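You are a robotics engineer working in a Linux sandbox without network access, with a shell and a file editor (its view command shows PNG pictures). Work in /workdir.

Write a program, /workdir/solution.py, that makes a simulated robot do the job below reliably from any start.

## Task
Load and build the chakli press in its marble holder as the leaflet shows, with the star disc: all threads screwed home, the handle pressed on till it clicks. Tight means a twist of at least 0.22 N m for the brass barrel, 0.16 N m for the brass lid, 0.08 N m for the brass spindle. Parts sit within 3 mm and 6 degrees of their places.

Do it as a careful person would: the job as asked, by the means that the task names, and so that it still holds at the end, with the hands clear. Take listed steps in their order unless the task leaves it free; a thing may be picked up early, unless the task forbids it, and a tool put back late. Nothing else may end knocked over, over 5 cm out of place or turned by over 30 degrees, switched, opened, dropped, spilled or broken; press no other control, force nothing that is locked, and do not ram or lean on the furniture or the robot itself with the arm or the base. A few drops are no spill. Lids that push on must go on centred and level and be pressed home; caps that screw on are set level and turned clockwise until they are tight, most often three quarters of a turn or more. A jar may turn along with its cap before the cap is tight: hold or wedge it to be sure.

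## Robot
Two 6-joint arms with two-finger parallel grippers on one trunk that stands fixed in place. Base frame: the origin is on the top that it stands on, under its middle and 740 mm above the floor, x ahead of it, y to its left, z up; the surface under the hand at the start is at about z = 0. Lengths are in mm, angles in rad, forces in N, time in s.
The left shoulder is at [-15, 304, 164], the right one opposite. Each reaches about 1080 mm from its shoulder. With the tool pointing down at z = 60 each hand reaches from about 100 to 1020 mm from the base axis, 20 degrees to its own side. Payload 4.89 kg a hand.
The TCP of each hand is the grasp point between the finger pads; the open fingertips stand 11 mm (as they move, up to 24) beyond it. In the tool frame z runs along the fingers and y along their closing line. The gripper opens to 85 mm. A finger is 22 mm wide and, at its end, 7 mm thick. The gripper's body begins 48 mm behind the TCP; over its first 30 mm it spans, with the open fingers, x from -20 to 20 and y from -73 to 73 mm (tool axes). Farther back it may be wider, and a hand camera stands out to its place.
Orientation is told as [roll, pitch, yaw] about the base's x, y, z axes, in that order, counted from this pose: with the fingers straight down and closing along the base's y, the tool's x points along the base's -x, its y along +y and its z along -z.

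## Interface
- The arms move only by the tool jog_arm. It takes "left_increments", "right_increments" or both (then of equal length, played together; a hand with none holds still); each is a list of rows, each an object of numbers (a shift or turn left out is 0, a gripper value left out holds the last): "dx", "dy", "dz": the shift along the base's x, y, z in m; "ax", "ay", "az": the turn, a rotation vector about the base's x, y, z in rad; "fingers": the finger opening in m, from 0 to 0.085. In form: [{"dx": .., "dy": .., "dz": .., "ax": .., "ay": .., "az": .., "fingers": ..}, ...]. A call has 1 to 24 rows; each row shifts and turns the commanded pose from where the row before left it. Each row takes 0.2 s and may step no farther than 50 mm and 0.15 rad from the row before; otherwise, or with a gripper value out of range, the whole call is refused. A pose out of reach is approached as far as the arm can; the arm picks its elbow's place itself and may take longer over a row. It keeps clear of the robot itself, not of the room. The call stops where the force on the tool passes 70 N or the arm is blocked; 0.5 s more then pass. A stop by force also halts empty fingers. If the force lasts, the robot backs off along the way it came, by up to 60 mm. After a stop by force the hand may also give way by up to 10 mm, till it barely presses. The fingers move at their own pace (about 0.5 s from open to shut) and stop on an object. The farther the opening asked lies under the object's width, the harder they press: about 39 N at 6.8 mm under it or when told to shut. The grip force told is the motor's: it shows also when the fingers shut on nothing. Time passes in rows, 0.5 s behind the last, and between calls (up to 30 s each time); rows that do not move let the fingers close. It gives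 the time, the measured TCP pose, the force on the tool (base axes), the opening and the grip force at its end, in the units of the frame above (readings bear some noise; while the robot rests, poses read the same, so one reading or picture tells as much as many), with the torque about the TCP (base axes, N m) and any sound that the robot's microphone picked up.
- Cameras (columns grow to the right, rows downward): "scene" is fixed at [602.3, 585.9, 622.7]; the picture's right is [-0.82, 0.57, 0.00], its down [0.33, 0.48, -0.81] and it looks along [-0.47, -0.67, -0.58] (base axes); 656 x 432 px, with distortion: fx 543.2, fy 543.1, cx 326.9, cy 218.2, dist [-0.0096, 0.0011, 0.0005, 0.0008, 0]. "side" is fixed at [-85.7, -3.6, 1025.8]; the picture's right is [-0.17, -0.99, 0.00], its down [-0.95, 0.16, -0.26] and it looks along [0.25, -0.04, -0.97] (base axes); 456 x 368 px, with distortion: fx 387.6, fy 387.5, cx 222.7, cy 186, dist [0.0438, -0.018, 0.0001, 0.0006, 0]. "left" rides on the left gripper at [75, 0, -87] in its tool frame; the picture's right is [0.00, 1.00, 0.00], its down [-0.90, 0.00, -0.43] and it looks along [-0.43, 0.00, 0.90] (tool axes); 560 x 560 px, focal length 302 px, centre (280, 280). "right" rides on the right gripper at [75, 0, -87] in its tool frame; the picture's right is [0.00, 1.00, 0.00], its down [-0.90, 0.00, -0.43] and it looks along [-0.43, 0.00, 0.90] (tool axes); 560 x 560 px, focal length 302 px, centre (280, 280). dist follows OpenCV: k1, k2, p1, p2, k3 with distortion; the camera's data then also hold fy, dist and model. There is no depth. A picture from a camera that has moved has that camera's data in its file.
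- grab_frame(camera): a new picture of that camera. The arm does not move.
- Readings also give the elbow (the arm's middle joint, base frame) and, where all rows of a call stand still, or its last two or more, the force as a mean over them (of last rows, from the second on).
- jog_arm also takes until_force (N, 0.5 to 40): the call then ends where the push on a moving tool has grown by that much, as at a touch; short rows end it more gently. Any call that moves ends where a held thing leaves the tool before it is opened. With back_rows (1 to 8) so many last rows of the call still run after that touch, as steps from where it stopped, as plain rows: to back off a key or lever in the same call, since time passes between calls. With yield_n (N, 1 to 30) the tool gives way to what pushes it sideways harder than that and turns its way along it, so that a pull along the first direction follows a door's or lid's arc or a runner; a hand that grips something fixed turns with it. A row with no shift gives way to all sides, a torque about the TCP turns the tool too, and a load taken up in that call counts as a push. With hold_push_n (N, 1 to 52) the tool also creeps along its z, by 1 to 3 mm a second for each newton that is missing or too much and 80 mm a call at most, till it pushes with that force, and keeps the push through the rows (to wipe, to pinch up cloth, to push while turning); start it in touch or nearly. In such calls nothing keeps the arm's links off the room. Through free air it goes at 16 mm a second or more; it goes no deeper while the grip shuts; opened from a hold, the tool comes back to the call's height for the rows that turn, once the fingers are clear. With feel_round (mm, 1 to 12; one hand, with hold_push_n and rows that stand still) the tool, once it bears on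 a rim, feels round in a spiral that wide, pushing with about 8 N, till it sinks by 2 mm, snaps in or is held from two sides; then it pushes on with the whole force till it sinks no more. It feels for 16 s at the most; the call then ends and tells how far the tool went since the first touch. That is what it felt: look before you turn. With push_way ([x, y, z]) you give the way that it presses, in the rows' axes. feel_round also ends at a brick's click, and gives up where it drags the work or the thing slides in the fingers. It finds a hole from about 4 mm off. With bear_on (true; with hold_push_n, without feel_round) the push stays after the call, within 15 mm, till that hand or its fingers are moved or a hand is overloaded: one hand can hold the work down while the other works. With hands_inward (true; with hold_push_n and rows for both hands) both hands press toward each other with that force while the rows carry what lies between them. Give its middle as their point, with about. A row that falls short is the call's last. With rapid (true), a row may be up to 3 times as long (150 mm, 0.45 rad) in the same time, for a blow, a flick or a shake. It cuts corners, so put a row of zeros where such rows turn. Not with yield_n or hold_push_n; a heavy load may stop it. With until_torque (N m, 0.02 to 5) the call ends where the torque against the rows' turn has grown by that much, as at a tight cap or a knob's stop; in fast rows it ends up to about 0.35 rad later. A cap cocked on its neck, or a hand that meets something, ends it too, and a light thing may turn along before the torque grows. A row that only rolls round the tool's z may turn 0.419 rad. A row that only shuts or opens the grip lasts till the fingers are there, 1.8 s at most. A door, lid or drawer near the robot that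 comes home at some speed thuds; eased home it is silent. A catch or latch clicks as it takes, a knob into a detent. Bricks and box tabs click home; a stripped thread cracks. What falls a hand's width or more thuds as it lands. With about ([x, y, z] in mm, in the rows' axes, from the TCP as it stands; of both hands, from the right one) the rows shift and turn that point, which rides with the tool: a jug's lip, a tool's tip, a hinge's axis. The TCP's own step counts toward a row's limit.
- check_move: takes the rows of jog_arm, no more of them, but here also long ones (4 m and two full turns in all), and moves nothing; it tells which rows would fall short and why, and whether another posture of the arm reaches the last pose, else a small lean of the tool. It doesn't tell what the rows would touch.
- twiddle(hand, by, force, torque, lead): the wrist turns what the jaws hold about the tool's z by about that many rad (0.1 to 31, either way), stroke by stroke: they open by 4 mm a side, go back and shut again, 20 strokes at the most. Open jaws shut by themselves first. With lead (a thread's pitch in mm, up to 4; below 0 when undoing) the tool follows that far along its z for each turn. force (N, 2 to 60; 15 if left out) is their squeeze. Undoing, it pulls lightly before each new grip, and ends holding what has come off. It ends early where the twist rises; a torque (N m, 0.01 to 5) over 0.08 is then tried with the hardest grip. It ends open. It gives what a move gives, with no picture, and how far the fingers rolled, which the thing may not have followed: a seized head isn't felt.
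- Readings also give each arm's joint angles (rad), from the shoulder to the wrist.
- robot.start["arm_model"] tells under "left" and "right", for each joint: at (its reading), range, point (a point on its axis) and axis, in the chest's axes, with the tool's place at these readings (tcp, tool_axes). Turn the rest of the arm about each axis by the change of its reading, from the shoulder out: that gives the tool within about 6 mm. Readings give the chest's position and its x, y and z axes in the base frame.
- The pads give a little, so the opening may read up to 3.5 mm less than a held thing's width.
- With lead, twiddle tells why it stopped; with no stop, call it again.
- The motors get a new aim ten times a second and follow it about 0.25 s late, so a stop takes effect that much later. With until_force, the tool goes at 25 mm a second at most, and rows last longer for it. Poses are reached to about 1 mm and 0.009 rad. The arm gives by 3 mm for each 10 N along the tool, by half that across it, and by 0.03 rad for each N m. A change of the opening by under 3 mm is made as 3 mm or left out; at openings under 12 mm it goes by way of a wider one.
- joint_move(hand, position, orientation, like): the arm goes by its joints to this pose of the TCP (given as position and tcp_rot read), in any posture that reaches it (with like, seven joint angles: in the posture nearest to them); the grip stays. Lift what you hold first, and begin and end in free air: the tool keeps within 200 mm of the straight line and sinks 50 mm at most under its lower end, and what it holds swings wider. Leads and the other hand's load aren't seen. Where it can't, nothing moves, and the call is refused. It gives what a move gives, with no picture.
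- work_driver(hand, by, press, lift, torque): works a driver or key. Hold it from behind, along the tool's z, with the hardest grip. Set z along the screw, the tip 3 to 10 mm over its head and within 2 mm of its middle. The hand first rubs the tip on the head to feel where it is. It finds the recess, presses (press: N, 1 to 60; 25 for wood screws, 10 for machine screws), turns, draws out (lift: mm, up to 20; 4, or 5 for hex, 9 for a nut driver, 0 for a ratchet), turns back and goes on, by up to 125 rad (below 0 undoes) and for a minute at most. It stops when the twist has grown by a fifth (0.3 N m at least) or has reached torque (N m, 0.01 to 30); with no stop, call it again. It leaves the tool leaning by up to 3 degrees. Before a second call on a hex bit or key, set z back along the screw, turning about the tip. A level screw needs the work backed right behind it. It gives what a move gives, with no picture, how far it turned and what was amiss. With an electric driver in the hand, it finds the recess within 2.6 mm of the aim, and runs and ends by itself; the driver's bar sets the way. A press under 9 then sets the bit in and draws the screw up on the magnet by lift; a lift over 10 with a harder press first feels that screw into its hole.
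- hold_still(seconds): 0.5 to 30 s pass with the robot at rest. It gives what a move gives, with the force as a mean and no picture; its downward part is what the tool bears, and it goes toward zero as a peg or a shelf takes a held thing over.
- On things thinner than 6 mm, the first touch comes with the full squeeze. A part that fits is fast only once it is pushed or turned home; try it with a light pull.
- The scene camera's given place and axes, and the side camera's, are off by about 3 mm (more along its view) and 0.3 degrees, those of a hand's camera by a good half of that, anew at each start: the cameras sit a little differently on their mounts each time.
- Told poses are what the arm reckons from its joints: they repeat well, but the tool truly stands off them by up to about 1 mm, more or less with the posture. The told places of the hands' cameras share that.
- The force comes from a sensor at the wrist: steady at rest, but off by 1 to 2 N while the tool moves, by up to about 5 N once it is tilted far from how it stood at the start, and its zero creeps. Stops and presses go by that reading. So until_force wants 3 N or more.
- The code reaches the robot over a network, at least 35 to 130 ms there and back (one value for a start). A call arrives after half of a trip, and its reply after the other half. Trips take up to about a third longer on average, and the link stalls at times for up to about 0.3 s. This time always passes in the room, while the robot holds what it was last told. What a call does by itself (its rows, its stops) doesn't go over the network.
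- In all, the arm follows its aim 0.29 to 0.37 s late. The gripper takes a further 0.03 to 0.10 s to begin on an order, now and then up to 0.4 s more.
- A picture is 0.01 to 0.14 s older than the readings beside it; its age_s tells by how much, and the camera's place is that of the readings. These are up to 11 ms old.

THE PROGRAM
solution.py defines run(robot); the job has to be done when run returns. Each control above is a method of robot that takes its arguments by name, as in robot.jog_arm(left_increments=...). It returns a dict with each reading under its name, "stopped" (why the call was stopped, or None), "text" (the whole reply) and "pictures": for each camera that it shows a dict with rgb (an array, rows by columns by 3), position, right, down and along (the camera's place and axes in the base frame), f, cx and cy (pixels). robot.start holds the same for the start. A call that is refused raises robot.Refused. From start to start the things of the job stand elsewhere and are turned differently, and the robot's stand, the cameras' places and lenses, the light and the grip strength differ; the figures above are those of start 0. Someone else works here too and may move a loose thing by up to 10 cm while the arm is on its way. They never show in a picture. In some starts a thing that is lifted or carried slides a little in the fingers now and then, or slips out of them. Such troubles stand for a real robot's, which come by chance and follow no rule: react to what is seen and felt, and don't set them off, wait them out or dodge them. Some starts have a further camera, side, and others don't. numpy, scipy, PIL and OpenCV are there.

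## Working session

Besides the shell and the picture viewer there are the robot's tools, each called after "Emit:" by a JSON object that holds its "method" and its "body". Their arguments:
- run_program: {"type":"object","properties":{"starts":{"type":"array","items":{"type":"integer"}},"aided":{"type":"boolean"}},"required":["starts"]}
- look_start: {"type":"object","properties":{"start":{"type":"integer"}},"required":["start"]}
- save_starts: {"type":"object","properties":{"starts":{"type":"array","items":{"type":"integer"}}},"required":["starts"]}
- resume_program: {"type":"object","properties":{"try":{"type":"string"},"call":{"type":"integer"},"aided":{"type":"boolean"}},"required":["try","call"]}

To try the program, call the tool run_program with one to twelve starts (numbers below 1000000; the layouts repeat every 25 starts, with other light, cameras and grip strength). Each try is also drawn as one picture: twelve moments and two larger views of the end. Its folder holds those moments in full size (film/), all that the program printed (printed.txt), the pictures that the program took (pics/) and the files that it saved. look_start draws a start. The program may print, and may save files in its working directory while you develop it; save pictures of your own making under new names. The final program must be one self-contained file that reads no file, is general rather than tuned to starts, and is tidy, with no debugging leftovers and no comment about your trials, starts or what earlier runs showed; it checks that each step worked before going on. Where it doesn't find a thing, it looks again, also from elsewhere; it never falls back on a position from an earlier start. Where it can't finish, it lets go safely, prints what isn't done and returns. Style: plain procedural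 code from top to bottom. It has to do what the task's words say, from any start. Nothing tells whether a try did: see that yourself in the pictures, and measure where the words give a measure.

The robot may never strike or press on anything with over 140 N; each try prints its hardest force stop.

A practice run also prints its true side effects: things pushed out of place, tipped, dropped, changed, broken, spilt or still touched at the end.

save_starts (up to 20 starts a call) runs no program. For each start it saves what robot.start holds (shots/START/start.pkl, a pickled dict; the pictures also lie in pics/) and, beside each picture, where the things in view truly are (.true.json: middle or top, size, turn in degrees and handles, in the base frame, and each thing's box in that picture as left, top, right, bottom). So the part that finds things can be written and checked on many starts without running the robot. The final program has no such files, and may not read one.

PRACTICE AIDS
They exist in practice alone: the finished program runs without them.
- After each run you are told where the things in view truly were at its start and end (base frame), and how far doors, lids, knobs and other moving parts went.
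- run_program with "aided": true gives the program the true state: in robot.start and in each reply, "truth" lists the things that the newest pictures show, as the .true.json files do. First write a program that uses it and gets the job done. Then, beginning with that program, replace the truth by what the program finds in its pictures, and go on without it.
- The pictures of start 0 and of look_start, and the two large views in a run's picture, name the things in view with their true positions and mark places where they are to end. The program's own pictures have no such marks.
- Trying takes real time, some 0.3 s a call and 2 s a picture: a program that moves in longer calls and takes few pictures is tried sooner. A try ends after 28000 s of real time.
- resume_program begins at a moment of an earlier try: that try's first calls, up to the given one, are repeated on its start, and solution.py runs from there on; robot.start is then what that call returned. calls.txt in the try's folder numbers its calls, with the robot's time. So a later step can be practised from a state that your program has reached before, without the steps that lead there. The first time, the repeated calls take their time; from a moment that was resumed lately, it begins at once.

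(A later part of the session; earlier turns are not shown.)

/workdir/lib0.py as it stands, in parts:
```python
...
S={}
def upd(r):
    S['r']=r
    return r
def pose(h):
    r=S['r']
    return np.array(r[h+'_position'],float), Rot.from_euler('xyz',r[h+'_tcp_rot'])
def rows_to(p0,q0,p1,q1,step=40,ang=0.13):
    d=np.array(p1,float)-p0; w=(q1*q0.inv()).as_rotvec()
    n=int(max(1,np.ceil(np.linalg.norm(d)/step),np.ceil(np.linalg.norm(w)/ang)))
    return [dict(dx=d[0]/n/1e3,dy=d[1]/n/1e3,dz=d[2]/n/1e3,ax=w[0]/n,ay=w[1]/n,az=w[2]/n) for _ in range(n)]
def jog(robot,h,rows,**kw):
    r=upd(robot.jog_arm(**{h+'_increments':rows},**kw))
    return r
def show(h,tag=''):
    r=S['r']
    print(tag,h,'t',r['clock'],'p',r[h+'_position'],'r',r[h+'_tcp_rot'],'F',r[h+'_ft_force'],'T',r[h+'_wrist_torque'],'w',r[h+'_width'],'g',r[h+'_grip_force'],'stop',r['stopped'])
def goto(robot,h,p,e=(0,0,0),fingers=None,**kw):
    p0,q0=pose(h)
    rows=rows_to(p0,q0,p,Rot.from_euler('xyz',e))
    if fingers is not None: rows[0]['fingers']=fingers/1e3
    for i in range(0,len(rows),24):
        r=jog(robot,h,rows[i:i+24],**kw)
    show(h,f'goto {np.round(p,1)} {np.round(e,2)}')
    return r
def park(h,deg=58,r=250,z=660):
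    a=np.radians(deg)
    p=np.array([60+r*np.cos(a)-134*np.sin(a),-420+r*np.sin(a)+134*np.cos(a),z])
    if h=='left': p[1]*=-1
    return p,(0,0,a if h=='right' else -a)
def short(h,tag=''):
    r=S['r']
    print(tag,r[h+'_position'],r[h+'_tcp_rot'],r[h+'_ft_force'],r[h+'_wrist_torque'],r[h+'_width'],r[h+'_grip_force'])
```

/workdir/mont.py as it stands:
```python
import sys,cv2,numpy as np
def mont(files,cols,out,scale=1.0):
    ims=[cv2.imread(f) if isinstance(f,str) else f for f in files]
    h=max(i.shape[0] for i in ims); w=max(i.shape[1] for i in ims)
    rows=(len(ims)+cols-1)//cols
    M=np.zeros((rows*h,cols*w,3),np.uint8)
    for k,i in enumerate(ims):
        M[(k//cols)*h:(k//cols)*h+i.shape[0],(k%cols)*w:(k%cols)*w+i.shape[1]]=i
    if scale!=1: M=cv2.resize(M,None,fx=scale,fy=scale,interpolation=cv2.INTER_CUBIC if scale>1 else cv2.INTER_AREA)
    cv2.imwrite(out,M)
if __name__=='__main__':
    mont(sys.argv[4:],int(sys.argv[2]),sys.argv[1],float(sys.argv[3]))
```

Emit:
{"method": "run_program", "body": {"starts": [0], "aided": true}}

```text
start 0: the program ran to its end; ended at 50 s after 47 calls; force stops 0; side effects: press ring is still touched; picture: runs/006_start0/film.png
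truly, at the start (base frame, mm): marble holder middle [182.0, 2.0, 11.0], turned -83.0 degrees; brass ring middle [239.0, 269.0, 13.0], turned -90.0 degrees; star disc middle [130.0, 227.0, 15.0], turned -90.0 degrees; chilled dough log middle [248.0, -195.0, 32.0], turned -92.0 degrees; brass piston middle [171.0, -192.0, 16.0], turned -92.0 degrees; brass barrel middle [239.0, 182.0, 47.0], turned -90.0 degrees; brass lid middle [164.0, -282.0, 16.0], turned -92.0 degrees; brass spindle middle [244.0, -288.0, 45.0], turned -92.0 degrees; wooden handle middle [91.0, -237.0, 13.0], turned -92.0 degrees; press leaflet middle [483.0, -21.0, 133.0], turned -96.0 degrees; spindle tray middle [171.0, -240.0, 13.0], turned -92.0 degrees
truly, at the end (base frame, mm): marble holder middle [182.0, 2.0, 11.0], turned -83.0 degrees; brass ring middle [238.0, 269.0, 100.0], turned -90.0 degrees; star disc middle [130.0, 227.0, 15.0], turned -90.0 degrees; chilled dough log middle [248.0, -195.0, 32.0], turned -92.0 degrees; brass piston middle [171.0, -192.0, 16.0], turned -92.0 degrees; brass barrel middle [239.0, 182.0, 47.0], turned -90.0 degrees; brass lid middle [164.0, -282.0, 16.0], turned -92.0 degrees; brass spindle middle [244.0, -288.0, 45.0], turned -92.0 degrees; wooden handle middle [91.0, -237.0, 13.0], turned -92.0 degrees; disc tray middle [177.0, 227.0, 7.0], turned -90.0 degrees; sev disc middle [105.0, 282.0, 15.0], turned -90.0 degrees; ribbon disc middle [105.0, 172.0, 15.0], turned -90.0 degrees; napkin middle [315.0, 493.0, 20.0], its own corners [[324.0, 507.0, 1.0], [218.0, 437.0, 3.0], [215.0, 533.0, 8.0], [319.0, 468.0, 54.0]], 19% lying open; press leaflet middle [483.0, -21.0, 133.0], turned -96.0 degrees
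] [0.005, -0.005, 1.569] [-0.1, -0.2, 0.5] [0.02, -0.03, 0.0] 0.0 31.3
dy-1 [182.4, 2.1, 80.3] [0.005, -0.005, 1.569] [0.1, 0.1, 0.4] [-0.03, -0.01, 0.03] 0.0 32.0
rest [182.5, 2.2, 80.4] [0.005, -0.005, 1.569] [-0.1, -0.1, 0.3] [0.01, -0.03, 0.02] 0.0 30.7
down [182.3, 2.3, 75.6] [0.005, -0.003, 1.569] [-0.1, 0.0, 0.5] [0.0, -0.01, 0.04] 0.0 31.4
down [182.5, 2.4, 70.1] [0.005, -0.003, 1.569] [-0.2, -0.1, 0.6] [0.01, -0.03, 0.02] 0.0 32.0
down [182.6, 2.5, 65.5] [0.005, -0.005, 1.569] [0.3, -0.7, 0.6] [0.09, 0.05, 0.03] 0.0 31.4
downdx1 [183.3, 1.9, 62.2] [0.005, -0.005, 1.569] [0.0, -0.2, 0.3] [0.03, 0.0, 0.03] 0.0 31.3
downdx-1 [182.5, 2.2, 59.4] [0.005, -0.003, 1.569] [0.2, -0.2, 0.6] [0.01, 0.02, 0.03] 0.0 31.1
downdy1 [182.5, 2.6, 56.5] [0.005, -0.003, 1.569] [-0.4, -0.3, 0.6] [0.06, -0.05, 0.02] 0.0 31.4
downdy-1 [182.5, 2.5, 53.4] [0.005, -0.005, 1.569] [-0.2, -0.2, 0.7] [0.04, -0.02, 0.02] 0.0 31.5
touch right t 35.6 p [182.3, 2.3, 38.0] r [0.005, -0.003, 1.569] F [0.2, 0.1, 1.1] T [-0.02, 0.03, 0.01] w 0.0 g 30.9 stop stopped in row 10 (right hand): the force on the tool changed by as much as was asked; the commanded pose now lies on the row's line, as far along as the tool got
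goto [182   2 200] [0.   0.   1.57] right t 37.2 p [181.8, 1.7, 199.9] r [-0.002, 0.0, 1.569] F [-0.2, -0.4, 0.0] T [0.06, -0.01, 0.01] w 70.4 g 0.1 stop None
goto [239 269 200] [0.   0.   1.57] right t 39.2 p [238.9, 269.1, 199.8] r [0.0, 0.005, 1.569] F [-0.1, -0.5, 0.2] T [0.04, -0.01, 0.02] w 70.4 g 0.0 stop None
goto [239 269  34] [0.   0.   1.57] right t 41.0 p [239.3, 269.6, 34.0] r [0.0, 0.002, 1.569] F [-0.7, -0.4, 0.9] T [0.04, -0.1, 0.03] w 70.4 g 0.0 stop None
w58 [239.1, 269.4, 33.7] [0.0, 0.0, 1.569] [-0.5, -0.3, 0.8] [0.03, -0.05, 0.04] 58.3 0.1
w55 [239.1, 269.4, 33.7] [0.0, 0.0, 1.569] [-0.4, -0.2, 1.0] [0.02, -0.04, 0.03] 55.7 0.1
w52 [239.2, 269.4, 33.7] [-0.002, 0.0, 1.569] [-0.6, -0.4, 0.7] [0.03, -0.02, 0.04] 53.9 11.7
w49 [239.2, 269.4, 33.7] [-0.002, 0.0, 1.569] [-0.6, -0.3, 1.0] [0.03, -0.06, 0.06] 53.9 23.2
w46 [239.2, 269.4, 33.8] [-0.002, 0.0, 1.569] [-0.5, -0.1, 1.3] [-0.01, -0.06, 0.03] 53.9 38.4
w40 [239.2, 269.4, 33.8] [-0.002, 0.0, 1.569] [-0.2, -0.5, 0.9] [0.05, -0.03, 0.05] 53.9 38.2
w0 [239.2, 269.4, 33.8] [-0.002, 0.0, 1.569] [-0.2, -0.2, 0.9] [0.03, -0.02, 0.03] 53.9 37.7
goto [239 269 120] [0.   0.   1.57] right t 49.8 p [238.6, 268.5, 120.0] r [0.004, -0.002, 1.569] F [-0.3, -0.4, -1.4] T [0.07, -0.03, -0.01] w 53.9 g 38.1 stop None
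```

```bash
cd /workdir; sed -n 7,24p runs/006_start0/printed.txt | cut -c1-60; d=runs/006_start0/pics; ls $d/*.png | tr '\n' ' '; tail -3 runs/006_start0/calls.txt; python3 mont.py v/a.png 3 1 $(ls $d/*.png | tail -5)
```

```text
dx1 [182.4, 1.9, 80.5] [0.005, -0.005, 1.569] [-0.4, 0.1, 0.
dx1 [183.0, 2.8, 80.5] [0.005, -0.005, 1.569] [-0.1, -0.2, 0
dx1 [183.9, 2.1, 80.2] [0.005, -0.005, 1.569] [-0.2, -0.2, 0
dx1 [183.9, 2.2, 80.3] [0.005, -0.005, 1.569] [-0.3, -0.2, 0
dx-1 [183.9, 2.2, 80.3] [0.005, -0.005, 1.569] [-0.1, 0.0, 0
dx-1 [183.9, 2.2, 80.3] [0.005, -0.005, 1.569] [-0.2, -0.3, 
dx-1 [182.8, 2.9, 80.3] [0.005, -0.005, 1.569] [-0.4, -0.3, 
dx-1 [182.2, 2.1, 80.1] [0.005, -0.005, 1.569] [0.1, 0.1, 0.
dy1 [182.2, 2.2, 80.2] [0.005, -0.005, 1.569] [-0.1, 0.0, 0.
dy1 [182.9, 2.9, 80.4] [0.005, -0.005, 1.569] [0.0, -0.1, 0.
dy1 [182.8, 2.8, 80.4] [0.005, -0.005, 1.569] [0.1, -0.2, 0.
dy1 [182.1, 3.3, 80.3] [0.005, -0.005, 1.569] [0.2, -0.4, 0.
dy-1 [182.1, 3.3, 80.3] [0.005, -0.005, 1.569] [0.2, -0.4, 0
dy-1 [183.0, 2.9, 80.1] [0.005, -0.005, 1.569] [0.2, -0.3, 0
dy-1 [183.0, 2.9, 80.1] [0.005, -0.005, 1.569] [-0.1, -0.2, 
dy-1 [182.4, 2.1, 80.3] [0.005, -0.005, 1.569] [0.1, 0.1, 0.
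rest [182.5, 2.2, 80.4] [0.005, -0.005, 1.569] [-0.1, -0.1, 
down [182.3, 2.3, 75.6] [0.005, -0.003, 1.569] [-0.1, 0.0, 0
runs/006_start0/pics/000_left.png runs/006_start0/pics/000_right.png runs/006_start0/pics/000_scene.png runs/006_start0/pics/000_side.png runs/006_start0/pics/005_left.png runs/006_start0/pics/042_right.png runs/006_start0/pics/044_right.png runs/006_start0/pics/045_scene.png runs/006_start0/pics/055_right.png 45 48.4 s jog_arm
46 49.8 s jog_arm
47 49.8 s grab_frame
```

View /workdir/v/a.png

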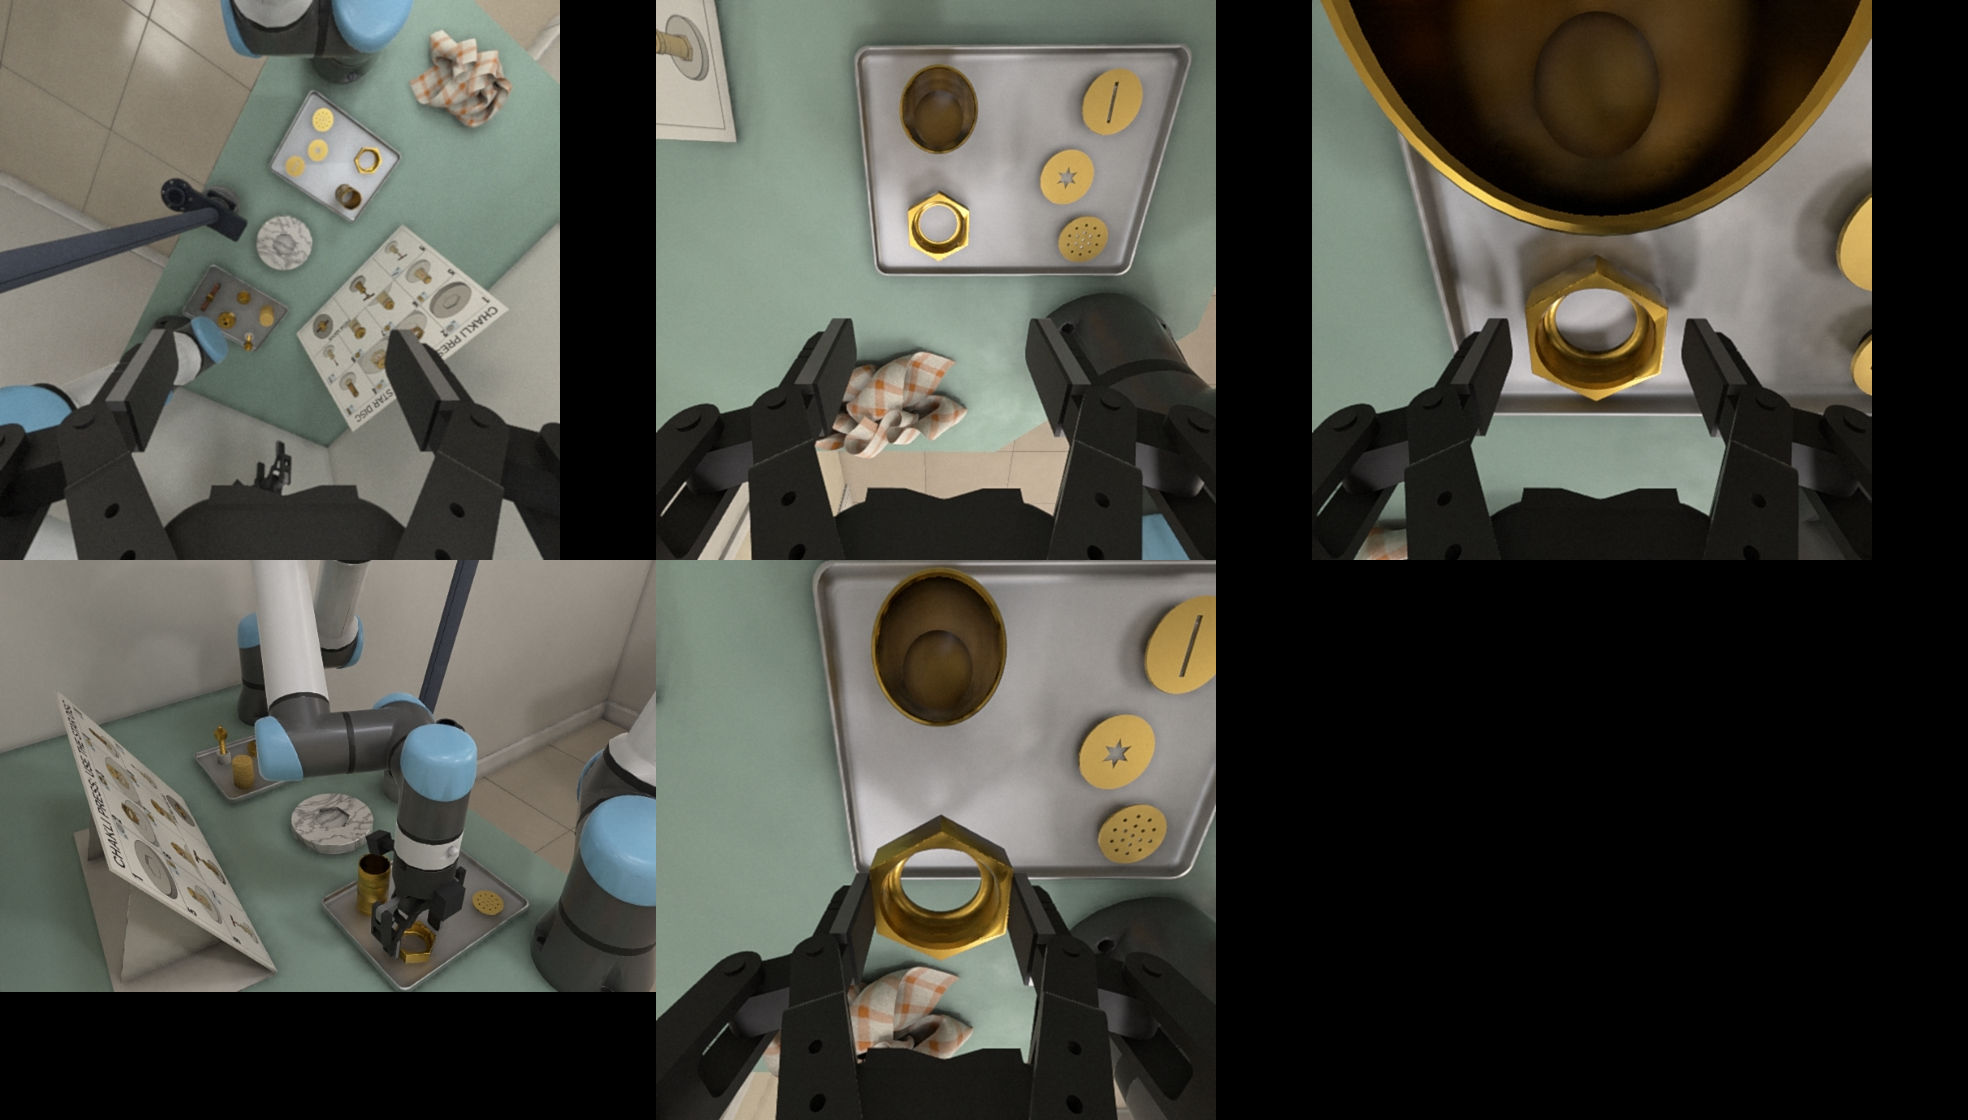

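```bash
cd /workdir; cat >> lib0.py <<'E'
def truth(r,*names):
    for t in r.get('truth',[]):
        if any(n in t['name'] for n in names): print('   TRUE',t['name'],t['centre'],t['yaw'],t['tilt'],t['foot_top_z'])
def snap(robot,h,*names):
    r=robot.grab_frame(camera=h); truth(r,*names); return r
def mv(robot,h,p,yaw,fingers=None,quiet=True,**kw):
    p0,q0=pose(h)
    rows=rows_to(p0,q0,p,Rot.from_euler('z',yaw))
    if fingers is not None: rows[0]['fingers']=fingers/1e3
    for i in range(0,len(rows),24):
        r=jog(robot,h,rows[i:i+24],**kw)
    if not quiet or r['stopped'] or np.linalg.norm(pose(h)[0]-p)>2: show(h,f'mv {np.round(p,1)}')
def grip(robot,h,w):
    jog(robot,h,[dict(fingers=w/1e3)]); short(h,f'grip {w}')
def extra(tag=''):
    t=S['r']['text'].split('\n')
    print(tag,[l for l in t if not l.startswith(('left_','right_','chest','clock'))])
E
cat > body.py <<'E'
def run(robot):
    h='right'
    upd(robot.hold_still(seconds=0.5))
    Y=1.571+np.radians(7)
    mv(robot,h,[239,269,150],1.571)
    mv(robot,h,[182,2,150],Y)
    mv(robot,h,[182,2,58],Y,quiet=False)
    snap(robot,h,'ring')
    jog(robot,h,[dict(dz=-0.001)]*20,until_force=6); show(h,'touch'); extra()
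    snap(robot,h,'ring')
    grip(robot,h,70)
    mv(robot,h,[182,2,150],1.571)
    snap(robot,h,'ring','holder')
    mv(robot,h,[130,227,150],1.571,fingers=60)
    snap(robot,h,'star')
    mv(robot,h,[130,227,34.5],1.571,quiet=False)
    snap(robot,h,'star')
    grip(robot,h,41)
    mv(robot,h,[130,227,140],1.571)
    snap(robot,h,'star')
    mv(robot,h,[182,2,140],1.571)
    mv(robot,h,[182,2,62],1.571,quiet=False)
    snap(robot,h,'star')
    jog(robot,h,[dict(dz=-0.001)]*14,until_force=3); show(h,'touch'); extra()
    snap(robot,h,'star')
    grip(robot,h,55); extra()
    snap(robot,h,'star')
    mv(robot,h,[182,2,150],1.571,fingers=70)
    snap(robot,h,'star','ring')
    mv(robot,h,[239,182,150],1.571)
    snap(robot,h,'barrel')
    mv(robot,h,[239,182,80],1.571,quiet=False)
    grip(robot,h,0)
    mv(robot,h,[239,182,140],1.571)
    snap(robot,h,'barrel')
    mv(robot,h,[182,2,140],1.571)
    mv(robot,h,[182,2,114],1.571,quiet=False)
    snap(robot,h,'barrel')
    jog(robot,h,[dict(dz=-0.001)]*24,until_force=6); show(h,'touch'); extra()
    snap(robot,h,'barrel')
E
cat lib0.py body.py > solution.py
```

```text
(no output)
```

Emit:
{"method": "resume_program", "body": {"try": "006_start0", "call": 47, "aided": true}}

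```text
start 0: the program ran to its end; ended at 88 s after 37 calls; force stops 0; side effects: press barrel is still touched; picture: runs/007_start0/film.png
truly, at the start (base frame, mm): marble holder middle [182.0, 2.0, 11.0], turned -83.0 degrees; brass ring middle [239.0, 269.0, 13.0], turned -90.0 degrees; star disc middle [130.0, 227.0, 15.0], turned -90.0 degrees; chilled dough log middle [248.0, -195.0, 32.0], turned -92.0 degrees; brass piston middle [171.0, -192.0, 16.0], turned -92.0 degrees; brass barrel middle [239.0, 182.0, 47.0], turned -90.0 degrees; brass lid middle [164.0, -282.0, 16.0], turned -92.0 degrees; brass spindle middle [244.0, -288.0, 45.0], turned -92.0 degrees; wooden handle middle [91.0, -237.0, 13.0], turned -92.0 degrees; press leaflet middle [483.0, -21.0, 133.0], turned -96.0 degrees; spindle tray middle [171.0, -240.0, 13.0], turned -92.0 degrees
truly, at the end (base frame, mm): marble holder middle [182.0, 2.0, 11.0], turned -83.0 degrees; brass ring middle [182.0, 2.0, 23.0], turned -83.0 degrees; star disc middle [183.0, 3.0, 18.0], turned -91.0 degrees; chilled dough log middle [248.0, -195.0, 32.0], turned -92.0 degrees; brass piston middle [171.0, -192.0, 16.0], turned -92.0 degrees; brass barrel middle [182.0, 2.0, 68.0], turned -90.0 degrees; brass lid middle [164.0, -282.0, 16.0], turned -92.0 degrees; brass spindle middle [244.0, -288.0, 45.0], turned -92.0 degrees; wooden handle middle [91.0, -237.0, 13.0], turned -92.0 degrees; ribbon disc middle [105.0, 172.0, 15.0], turned -90.0 degrees; disc tray middle [177.0, 227.0, 7.0], turned -90.0 degrees; spindle tray middle [171.0, -240.0, 13.0], turned -92.0 degrees; press leaflet middle [483.0, -21.0, 133.0], turned -96.0 degrees; sev disc middle [105.0,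 282.0, 15.0], turned -90.0 degrees
stop None
   TRUE star disc [130.0, 227.0, 15.0] -90.0 0 [14.0, 16.0]
grip 41 [130.4, 226.9, 34.6] [0.003, -0.007, 1.576] [-0.1, -0.3, 0.9] [0.04, 0.0, 0.01] 44.0 11.3
   TRUE star disc [130.0, 227.0, 120.0] -90.0 0 [119.0, 122.0]
mv [182   2  62] right t 70.5 p [182.6, 2.9, 61.9] r [0.002, 0.005, 1.569] F [-0.1, -0.2, 0.3] T [0.04, -0.02, 0.01] w 44.0 g 11.2 stop None
   TRUE star disc [182.0, 3.0, 42.0] -90.0 1 [41.0, 44.0]
touch right t 73.2 p [182.2, 2.9, 54.1] r [0.0, 0.005, 1.569] F [-0.2, -0.1, 0.9] T [0.05, -0.03, 0.02] w 44.0 g 11.4 stop stopped in row 10 (right hand): the force on the tool changed by as much as was asked; the commanded pose now lies on the row's line, as far along as the tool got
 ["right joints allow a turn about the tool's z of: [3.491, -2.443]", "stopped in row 10 (right hand): the force on the tool changed by as much as was asked; the commanded pose now lies on the row's line, as far along as the tool got"]
   TRUE star disc [182.0, 3.0, 35.0] -90.0 1 [33.0, 36.0]
grip 55 [182.2, 2.9, 54.1] [0.0, 0.005, 1.569] [-0.1, 0.0, 0.7] [0.0, -0.02, 0.02] 55.7 0.1
 ["right joints allow a turn about the tool's z of: [3.491, -2.443]"]
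   TRUE star disc [182.0, 3.0, 18.0] -91.0 0 [17.0, 19.0]
   TRUE brass ring [182.0, 2.0, 23.0] -83.0 0 [14.0, 32.0]
   TRUE star disc [182.0, 3.0, 18.0] -91.0 0 [17.0, 19.0]
   TRUE brass barrel [239.0, 182.0, 47.0] -90.0 0 [4.0, 89.0]
mv [239 182  80] right t 78.5 p [239.1, 182.1, 80.1] r [0.005, -0.004, 1.578] F [-0.1, 0.0, 0.9] T [0.0, -0.02, 0.01] w 70.4 g 0.0 stop None
grip 0 [239.4, 182.1, 80.4] [0.003, -0.005, 1.571] [-0.3, -0.2, 0.8] [0.02, -0.05, 0.01] 44.9 38.9
   TRUE brass barrel [238.0, 182.0, 106.0] -90.0 1 [63.0, 149.0]
mv [182   2 114] right t 84.1 p [182.4, 2.3, 115.0] r [0.002, 0.0, 1.571] F [-0.2, 0.0, -1.3] T [0.02, -0.02, 0.02] w 44.9 g 38.8 stop None
   TRUE brass barrel [182.0, 2.0, 81.0] -90.0 0 [39.0, 124.0]
touch right t 87.8 p [182.3, 2.3, 101.3] r [0.002, 0.0, 1.571] F [0.4, -0.2, -2.0] T [0.05, 0.03, 0.02] w 44.9 g 38.4 stop stopped in row 15 (right hand): the force on the tool changed by as much as was asked; the commanded pose now lies on the row's line, as far along as the tool got
 ["right joints allow a turn about the tool's z of: [3.665, -2.443]", "stopped in row 15 (right hand): the force on the tool changed by as much as was asked; the commanded pose now lies on the row's line, as far along as the tool got"]
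   TRUE brass barrel [182.0, 2.0, 68.0] -90.0 0 [25.0, 110.0]
```

```bash
cd /workdir; head -12 runs/007_start0/printed.txt | cut -c1-200; tail -2 runs/007_start0/calls.txt; cat > body.py <<'E'
def run(robot):
    h='right'
    upd(robot.hold_still(seconds=0.5))
    for i in range(3):
        jog(robot,h,[dict(az=-0.2)]*5,hold_push_n=6,until_torque=0.3); show(h,'turn'); extra()
        snap(robot,h,'barrel','holder','ring')
    for i in range(3):
        r=upd(robot.twiddle(hand=h,by=6.28,force=30,torque=0.32,lead=2)); show(h,'tw'); extra()
        snap(robot,h,'barrel','holder','ring')
E
cat lib0.py body.py > solution.py
```

```text
mv [182   2  58] right t 55.0 p [181.3, 1.3, 58.3] r [0.0, 0.005, 1.693] F [-0.3, -0.3, -0.8] T [0.04, -0.05, 0.02] w 53.9 g 38.3 stop None
   TRUE brass ring [181.0, 1.0, 37.0] -83.0 0 [28.0, 47.0]
touch right t 59.3 p [181.9, 2.1, 43.9] r [0.0, 0.003, 1.693] F [-0.4, 0.0, 1.0] T [0.05, -0.09, 0.01] w 53.9 g 38.9 stop stopped in row 18 (right hand): the force on the tool changed by as much as wa
 ["right joints allow a turn about the tool's z of: [3.665, -2.269]", "stopped in row 18 (right hand): the force on the tool changed by as much as was asked; the commanded pose now lies on the row's l
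   TRUE brass ring [182.0, 2.0, 23.0] -83.0 0 [14.0, 32.0]
grip 70 [181.9, 2.1, 43.8] [0.0, 0.003, 1.693] [-0.4, -0.1, 0.5] [0.03, -0.05, 0.01] 70.4 0.1
   TRUE marble holder [182.0, 2.0, 11.0] -83.0 0 [0.0, 22.0]
   TRUE brass ring [182.0, 2.0, 23.0] -83.0 0 [14.0, 32.0]
   TRUE star disc [130.0, 227.0, 15.0] -90.0 0 [14.0, 16.0]
mv [130.  227.   34.5] right t 65.0 p [130.6, 226.6, 34.4] r [0.003, -0.007, 1.576] F [0.2, -0.2, 0.9] T [0.02, 0.02, 0.02] w 60.5 g 0.0 stop None
   TRUE star disc [130.0, 227.0, 15.0] -90.0 0 [14.0, 16.0]
grip 41 [130.4, 226.9, 34.6] [0.003, -0.007, 1.576] [-0.1, -0.3, 0.9] [0.04, 0.0, 0.01] 44.0 11.3
83 87.8 s jog_arm
84 87.8 s grab_frame
```

Emit:
{"method": "resume_program", "body": {"try": "007_start0", "call": 84, "aided": true}}

```text
start 0: the program ran to its end; ended at 190 s after 13 calls; force stops 0; side effects: none; picture: runs/008_start0/film.png
truly, at the start (base frame, mm): marble holder middle [182.0, 2.0, 11.0], turned -83.0 degrees; brass ring middle [239.0, 269.0, 13.0], turned -90.0 degrees; star disc middle [130.0, 227.0, 15.0], turned -90.0 degrees; chilled dough log middle [248.0, -195.0, 32.0], turned -92.0 degrees; brass piston middle [171.0, -192.0, 16.0], turned -92.0 degrees; brass barrel middle [239.0, 182.0, 47.0], turned -90.0 degrees; brass lid middle [164.0, -282.0, 16.0], turned -92.0 degrees; brass spindle middle [244.0, -288.0, 45.0], turned -92.0 degrees; wooden handle middle [91.0, -237.0, 13.0], turned -92.0 degrees; press leaflet middle [483.0, -21.0, 133.0], turned -96.0 degrees; spindle tray middle [171.0, -240.0, 13.0], turned -92.0 degrees
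truly, at the end (base frame, mm): marble holder middle [182.0, 2.0, 11.0], turned -130.0 degrees; brass ring middle [182.0, 2.0, 23.0], turned -128.0 degrees; star disc middle [183.0, 2.0, 18.0], turned -137.0 degrees; chilled dough log middle [248.0, -195.0, 32.0], turned -92.0 degrees; brass piston middle [171.0, -192.0, 16.0], turned -92.0 degrees; brass barrel middle [182.0, 2.0, 61.0], turned -146.0 degrees; brass lid middle [164.0, -282.0, 16.0], turned -92.0 degrees; brass spindle middle [244.0, -288.0, 45.0], turned -92.0 degrees; wooden handle middle [91.0, -237.0, 13.0], turned -92.0 degrees; ribbon disc middle [105.0, 172.0, 15.0], turned -90.0 degrees; disc tray middle [177.0, 227.0, 7.0], turned -90.0 degrees; spindle tray middle [171.0, -240.0, 13.0], turned -92.0 degrees; press leaflet middle [483.0, -21.0, 133.0], turned -96.0 degrees; sev disc middle [105.0, 282.0, 15.0], turned -90.0 degrees
turn right t 90.8 p [182.3, 2.5, 100.9] r [0.003, -0.005, 0.576] F [-2.7, 0.8, 3.9] T [0.07, 0.08, 0.04] w 44.9 g 38.6 stop None
 ["right joints allow a turn about the tool's z of: [2.618, -3.316]"]
   TRUE marble holder [182.0, 2.0, 11.0] -83.0 0 [0.0, 22.0]
   TRUE brass ring [182.0, 2.0, 23.0] -85.0 0 [14.0, 32.0]
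   TRUE brass barrel [182.0, 2.0, 67.0] -147.0 0 [25.0, 110.0]
turn right t 92.5 p [182.2, 2.6, 100.7] r [0.002, -0.004, -0.424] F [-1.7, -0.6, 6.0] T [-0.04, 0.05, 0.05] w 44.9 g 39.0 stop None
 ["right joints allow a turn about the tool's z of: [1.571, -4.363]"]
   TRUE marble holder [182.0, 2.0, 11.0] -83.0 0 [0.0, 22.0]
   TRUE brass ring [182.0, 2.0, 23.0] -85.0 0 [14.0, 32.0]
   TRUE brass barrel [182.0, 2.0, 67.0] 156.0 0 [24.0, 109.0]
turn right t 94.2 p [182.3, 2.7, 100.4] r [0.002, -0.003, -1.426] F [-1.8, -1.3, 6.4] T [-0.01, -0.01, 0.05] w 44.9 g 38.6 stop None
 ["right joints allow a turn about the tool's z of: [0.524, -5.411]"]
   TRUE marble holder [182.0, 2.0, 11.0] -83.0 0 [0.0, 22.0]
   TRUE brass ring [182.0, 2.0, 23.0] -85.0 0 [14.0, 32.0]
   TRUE brass barrel [182.0, 2.0, 67.0] 98.0 0 [24.0, 109.0]
tw right t 123.0 p [182.5, 2.6, 98.2] r [-0.002, 0.002, -1.422] F [-0.3, -0.2, 0.3] T [0.01, -0.03, 0.03] w 67.1 g 0.2 stop None
 ['fingers rolled: 6.283', 'strokes: 3']
   TRUE marble holder [182.0, 2.0, 11.0] -83.0 0 [0.0, 22.0]
   TRUE brass ring [182.0, 2.0, 23.0] -85.0 0 [14.0, 32.0]
   TRUE brass barrel [182.0, 2.0, 65.0] 99.0 0 [22.0, 107.0]
tw right t 152.2 p [182.1, 2.7, 96.4] r [0.005, 0.004, -1.419] F [-0.1, -0.3, 0.1] T [0.04, 0.01, 0.02] w 67.1 g 0.1 stop None
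 ['fingers rolled: 6.283', 'strokes: 3']
   TRUE marble holder [182.0, 2.0, 11.0] -83.0 0 [0.0, 22.0]
   TRUE brass ring [182.0, 2.0, 23.0] -85.0 0 [14.0, 32.0]
   TRUE brass barrel [182.0, 2.0, 63.0] 100.0 0 [20.0, 105.0]
tw right t 189.7 p [182.1, 1.8, 95.1] r [-0.002, -0.003, 1.356] F [-0.1, -0.2, 0.3] T [0.01, -0.01, 0.0] w 67.1 g 0.0 stop the twist at the wrist rose to the torque asked for
 ['fingers rolled: 4.538', 'strokes: 4', 'stopped: the twist at the wrist rose to the torque asked for']
   TRUE marble holder [182.0, 2.0, 11.0] -130.0 0 [0.0, 22.0]
   TRUE brass ring [182.0, 2.0, 23.0] -128.0 0 [14.0, 32.0]
   TRUE brass barrel [182.0, 2.0, 61.0] -146.0 0 [19.0, 104.0]
```

```bash
cd /workdir; tail -8 runs/008_start0/calls.txt; cat > body.py <<'E'
def run(robot):
    h='right'
    upd(robot.hold_still(seconds=0.5))
    p,_=pose(h)
    jog(robot,h,[dict(az=0.4)]*12)
    short(h,'back')
    grip(robot,h,0)
    jog(robot,h,[dict(az=-0.3)]*10,hold_push_n=15,until_torque=0.12); show(h,'turn'); extra()
    snap(robot,h,'barrel','holder','ring')
    jog(robot,h,[dict(az=-0.08)]*20,hold_push_n=25,until_torque=0.12,bear_on=True); show(h,'turn'); extra()
    snap(robot,h,'barrel','holder','ring')
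    for i in range(12):
        jog(robot,h,[dict(az=-0.04),{},{}],hold_push_n=25,bear_on=True); short(h,'step')
        if i%3==2: snap(robot,h,'barrel','holder','ring')
E
cat lib0.py body.py > solution.py
```

```text
90 94.2 s jog_arm
91 94.2 s grab_frame
92 123.0 s twiddle
93 123.0 s grab_frame
94 152.2 s twiddle
95 152.2 s grab_frame
96 189.7 s twiddle
97 189.7 s grab_frame
```

Emit:
{"method": "resume_program", "body": {"try": "008_start0", "call": 95, "aided": true}}

```text
start 0: the program ran to its end; ended at 178 s after 23 calls; force stops 0; side effects: press barrel is still touched; picture: runs/009_start0/film.png
truly, at the start (base frame, mm): marble holder middle [182.0, 2.0, 11.0], turned -83.0 degrees; brass ring middle [239.0, 269.0, 13.0], turned -90.0 degrees; star disc middle [130.0, 227.0, 15.0], turned -90.0 degrees; chilled dough log middle [248.0, -195.0, 32.0], turned -92.0 degrees; brass piston middle [171.0, -192.0, 16.0], turned -92.0 degrees; brass barrel middle [239.0, 182.0, 47.0], turned -90.0 degrees; brass lid middle [164.0, -282.0, 16.0], turned -92.0 degrees; brass spindle middle [244.0, -288.0, 45.0], turned -92.0 degrees; wooden handle middle [91.0, -237.0, 13.0], turned -92.0 degrees; press leaflet middle [483.0, -21.0, 133.0], turned -96.0 degrees; spindle tray middle [171.0, -240.0, 13.0], turned -92.0 degrees
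truly, at the end (base frame, mm): marble holder middle [182.0, 3.0, 11.0], turned -83.0 degrees; brass ring middle [182.0, 3.0, 23.0], turned -86.0 degrees; star disc middle [183.0, 3.0, 18.0], turned -94.0 degrees; chilled dough log middle [248.0, -195.0, 32.0], turned -92.0 degrees; brass piston middle [171.0, -192.0, 16.0], turned -92.0 degrees; brass barrel middle [182.0, 3.0, 61.0], turned -106.0 degrees; brass lid middle [164.0, -282.0, 16.0], turned -92.0 degrees; brass spindle middle [244.0, -288.0, 45.0], turned -92.0 degrees; wooden handle middle [91.0, -237.0, 13.0], turned -92.0 degrees; ribbon disc middle [105.0, 172.0, 15.0], turned -90.0 degrees; disc tray middle [177.0, 227.0, 7.0], turned -90.0 degrees; spindle tray middle [171.0, -240.0, 13.0], turned -92.0 degrees; press leaflet middle [483.0, -21.0, 133.0], turned -96.0 degrees; sev disc middle [105.0, 282.0, 15.0], turned -90.0 degrees
.0, 104.0]
turn right t 162.5 p [183.1, 2.7, 88.1] r [0.002, -0.004, 0.134] F [0.3, -0.2, 0.5] T [0.05, -0.03, -0.02] w 44.0 g 37.1 stop stopped in row 5 (right hand): the torque grew by the amount asked; the commanded pose is now the measured one
 ["right joints allow a turn about the tool's z of: [2.094, -3.84]", 'stopped in row 5 (right hand): the torque grew by the amount asked; the commanded pose is now the measured one']
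   TRUE marble holder [182.0, 3.0, 11.0] -83.0 0 [0.0, 22.0]
   TRUE brass ring [182.0, 3.0, 24.0] -81.0 0 [15.0, 33.0]
   TRUE brass barrel [182.0, 3.0, 62.0] -93.0 0 [20.0, 105.0]
step [183.5, 3.4, 84.6] [0.002, -0.005, 0.098] [-1.9, -5.4, 16.2] [-0.05, 0.06, 0.12] 44.0 36.4
step [183.8, 3.3, 79.6] [0.005, -0.009, 0.059] [-0.5, -2.4, 16.8] [-0.03, 0.08, 0.29] 44.4 37.2
step [183.9, 3.2, 74.1] [-0.002, -0.009, 0.022] [1.2, -4.5, 18.2] [-0.09, 0.07, 0.29] 44.4 37.3
   TRUE marble holder [182.0, 3.0, 11.0] -83.0 0 [0.0, 22.0]
   TRUE brass ring [182.0, 3.0, 23.0] -84.0 0 [14.0, 32.0]
   TRUE brass barrel [182.0, 3.0, 61.0] -97.0 0 [19.0, 104.0]
step [183.9, 3.1, 74.0] [0.0, -0.009, -0.011] [-2.3, -3.6, 24.2] [-0.31, 0.0, 0.45] 44.4 37.6
step [183.9, 2.8, 74.0] [0.0, -0.009, -0.051] [-0.3, -6.2, 24.9] [-0.34, -0.13, 0.51] 44.4 37.4
step [183.6, 2.8, 73.8] [0.002, -0.01, -0.085] [-2.2, -8.7, 25.0] [-0.22, -0.08, 0.61] 44.4 37.8
   TRUE marble holder [182.0, 3.0, 11.0] -83.0 0 [0.0, 22.0]
   TRUE brass ring [182.0, 3.0, 23.0] -85.0 0 [14.0, 32.0]
   TRUE brass barrel [182.0, 3.0, 61.0] -102.0 0 [19.0, 104.0]
step [183.4, 2.8, 73.8] [0.004, -0.01, -0.126] [-5.6, -6.9, 24.6] [-0.04, -0.23, 0.71] 44.9 38.7
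step [182.6, 3.0, 73.4] [0.005, -0.011, -0.17] [-6.6, -6.4, 24.2] [-0.02, -0.25, 0.6] 44.9 39.0
step [182.2, 3.1, 73.2] [0.005, -0.01, -0.206] [-7.9, -4.4, 24.9] [-0.1, -0.26, 0.65] 44.9 38.3
   TRUE marble holder [182.0, 3.0, 11.0] -83.0 0 [0.0, 22.0]
   TRUE brass ring [182.0, 3.0, 23.0] -85.0 0 [14.0, 32.0]
   TRUE brass barrel [182.0, 3.0, 62.0] -104.0 0 [19.0, 104.0]
step [182.3, 2.9, 72.3] [0.002, -0.005, -0.246] [-6.6, -4.7, 25.3] [-0.12, 0.07, 0.69] 44.9 38.9
step [182.4, 2.9, 72.3] [0.001, -0.01, -0.283] [-6.6, -4.5, 25.0] [-0.18, -0.05, 0.85] 44.9 38.5
step [182.4, 2.9, 72.2] [0.002, -0.011, -0.316] [-7.2, -3.7, 24.7] [-0.31, -0.14, 0.94] 44.9 38.9
   TRUE marble holder [182.0, 3.0, 11.0] -83.0 0 [0.0, 22.0]
   TRUE brass ring [182.0, 3.0, 23.0] -86.0 0 [14.0, 32.0]
   TRUE brass barrel [182.0, 3.0, 61.0] -106.0 0 [19.0, 104.0]
```

```bash
cd /workdir; head -8 runs/009_start0/printed.txt | cut -c1-250; d=runs/009_start0/pics; python3 mont.py v/a.png 3 1 $(ls $d/*right.png | tail -6 | head -3) $(ls runs/007_start0/pics/*right.png | tail -12 | sed -n '3p;5p;9p')
```

```text
back [181.9, 2.6, 96.3] [0.005, -0.002, -2.899] [0.4, -0.3, 0.0] [0.04, 0.06, 0.02] 67.1 0.0
grip 0 [181.9, 2.6, 96.4] [0.002, 0.0, -2.899] [0.2, -0.6, 0.1] [0.04, 0.01, 0.03] 44.9 38.5
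turn right t 161.0 p [182.7, 2.7, 94.4] r [0.001, 0.0, 0.381] F [0.4, -6.5, 13.5] T [-0.04, 0.0, 0.05] w 44.9 g 38.5 stop None
 ["right joints allow a turn about the tool's z of: [2.443, -3.665]"]
   TRUE marble holder [182.0, 3.0, 11.0] -83.0 0 [0.0, 22.0]
   TRUE brass ring [182.0, 3.0, 23.0] -85.0 0 [14.0, 32.0]
   TRUE brass barrel [182.0, 3.0, 62.0] -73.0 0 [19.0, 104.0]
turn right t 162.5 p [183.1, 2.7, 88.1] r [0.002, -0.004, 0.134] F [0.3, -0.2, 0.5] T [0.05, -0.03, -0.02] w 44.0 g 37.1 stop stopped in row 5 (right hand): the torque grew by the amount asked; the commanded pose is now the measured one
```

View /workdir/v/a.png

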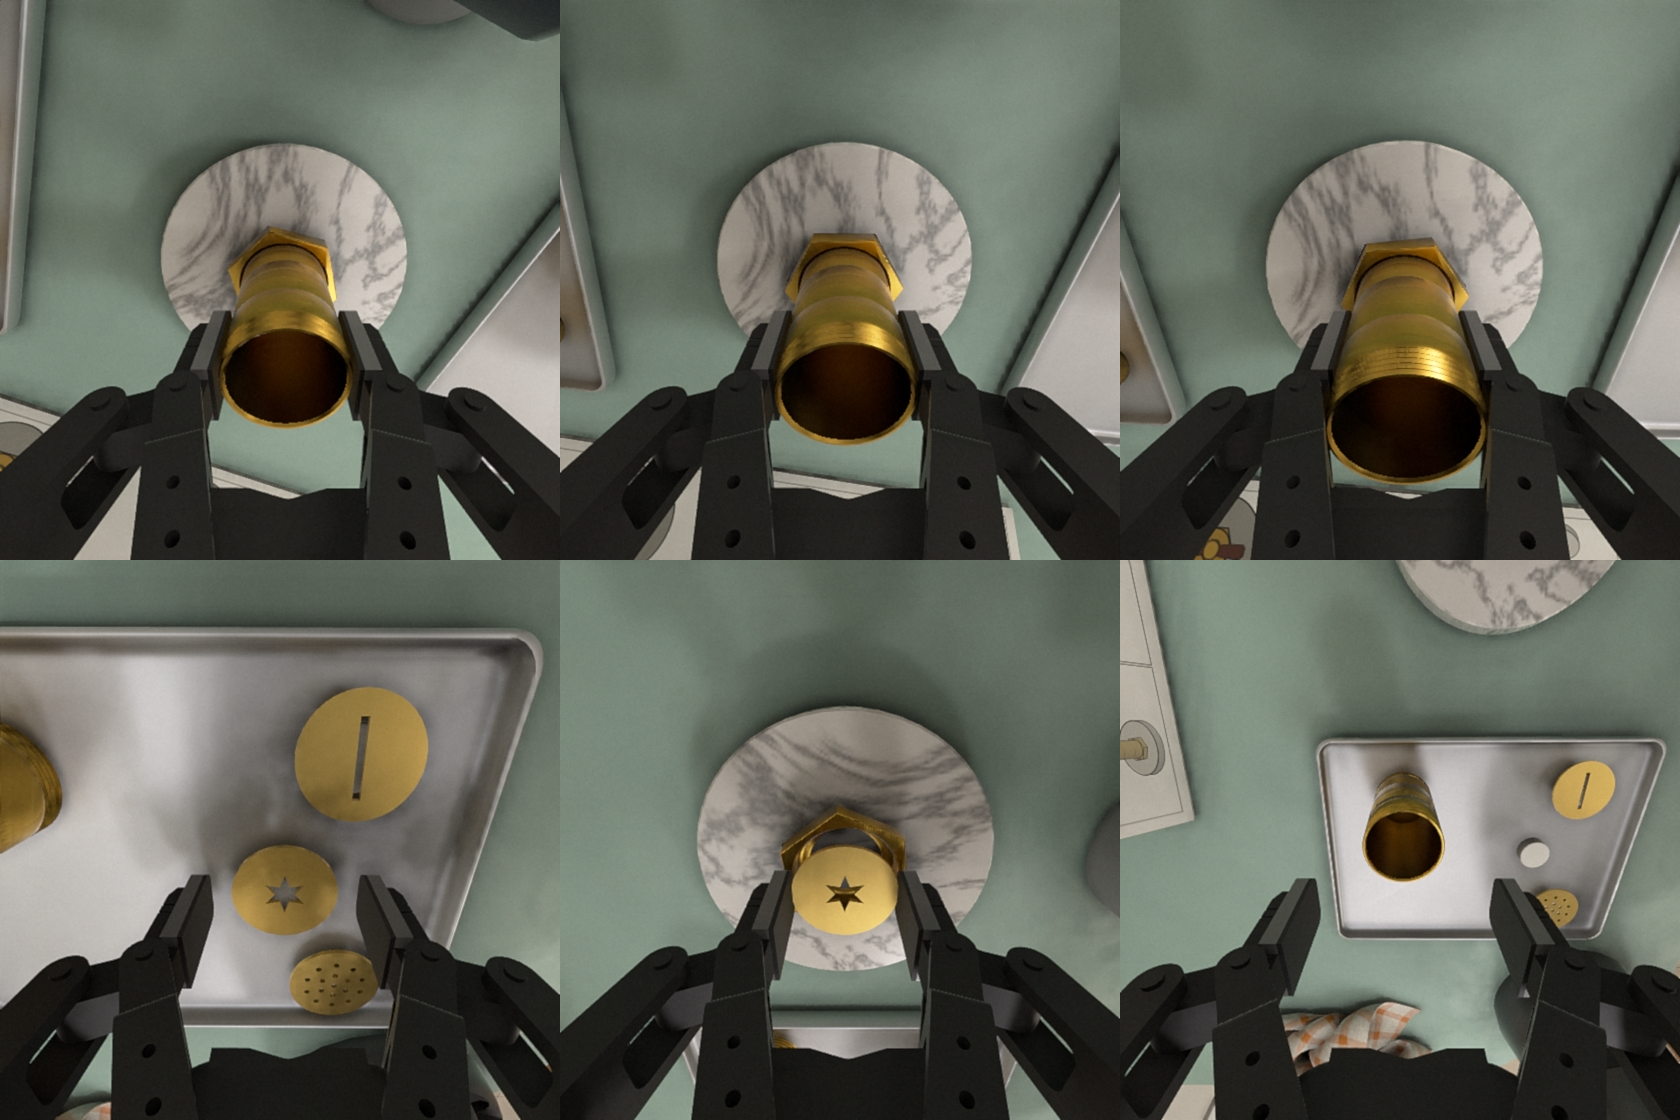

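```bash
cd /workdir; cat >> lib0.py <<'E'
def yaw_of(h):
    r=S['r']; q=r[h+'_joint angles']
    y=(q[6]-q[0]) if h=='left' else (q[0]-q[6])
    y0=r[h+'_tcp_rot'][2]
    return y0+2*np.pi*round((y-y0)/(2*np.pi))
def turn(robot,h,yaw,**kw):
    d=yaw-yaw_of(h); n=int(np.ceil(abs(d)/0.4))
    if n: jog(robot,h,[dict(az=d/n)]*n,**kw)
def tighten(robot,h,target,push,step=0.04,names=()):
    for i in range(25):
        jog(robot,h,[dict(az=-step),{},{}],hold_push_n=push,bear_on=True); short(h,'step')
        if 'sound' in S['r']['text'] : extra()
        if S['r'][h+'_wrist_torque'][2]>=target: break
    snap(robot,h,*names)
E
cat > body.py <<'E'
def run(robot):
    h='right'
    upd(robot.hold_still(seconds=0.5))
    turn(robot,h,3.5)
    grip(robot,h,0)
    jog(robot,h,[dict(az=-0.25)]*20,hold_push_n=5,until_torque=0.1); show(h,'turn')
    snap(robot,h,'barrel','holder','ring')
    tighten(robot,h,0.35,8,names=('barrel','holder','ring'))
    grip(robot,h,70)
    p,_=pose(h)
    mv(robot,h,[p[0],p[1],200],yaw_of(h))
    turn(robot,h,1.0)
    snap(robot,h,'barrel','holder','ring')
    mv(robot,h,[300,-280,480],1.0)
    mv(robot,'left',[260,150,450],-1.0)
    goto(robot,'right',*park('right'))
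    h='left'; Y=-1.571
    mv(robot,h,[182,2,200],Y,fingers=60)
    snap(robot,h,'barrel')
    mv(robot,h,[248,-195,200],Y)
    snap(robot,h,'dough')
    mv(robot,h,[248,-195,70],Y,quiet=False)
    grip(robot,h,38)
    mv(robot,h,[248,-195,185],Y,quiet=False)
    snap(robot,h,'dough')
    mv(robot,h,[182,2.5,185],Y)
    mv(robot,h,[182,2.5,175],Y,quiet=False)
    snap(robot,h,'dough','barrel')
    jog(robot,h,[dict(dz=-0.0025)]*24,until_force=3); show(h,'touch')
    snap(robot,h,'dough')
    grip(robot,h,55); extra()
    mv(robot,h,[182,2.5,200],Y,fingers=45)
    snap(robot,h,'dough')
    mv(robot,h,[171,-192,150],Y)
    snap(robot,h,'piston')
    mv(robot,h,[171,-192,42],Y,quiet=False)
    snap(robot,h,'piston')
    grip(robot,h,0)
    mv(robot,h,[171,-192,160],Y)
    snap(robot,h,'piston')
    mv(robot,h,[182,2.5,160],Y)
    mv(robot,h,[182,2.5,148],Y,quiet=False)
    snap(robot,h,'piston')
    jog(robot,h,[dict(dz=-0.002)]*24,until_force=4); show(h,'touch')
    snap(robot,h,'piston','dough')
E
cat lib0.py body.py > solution.py
```

```text
(no output)
```

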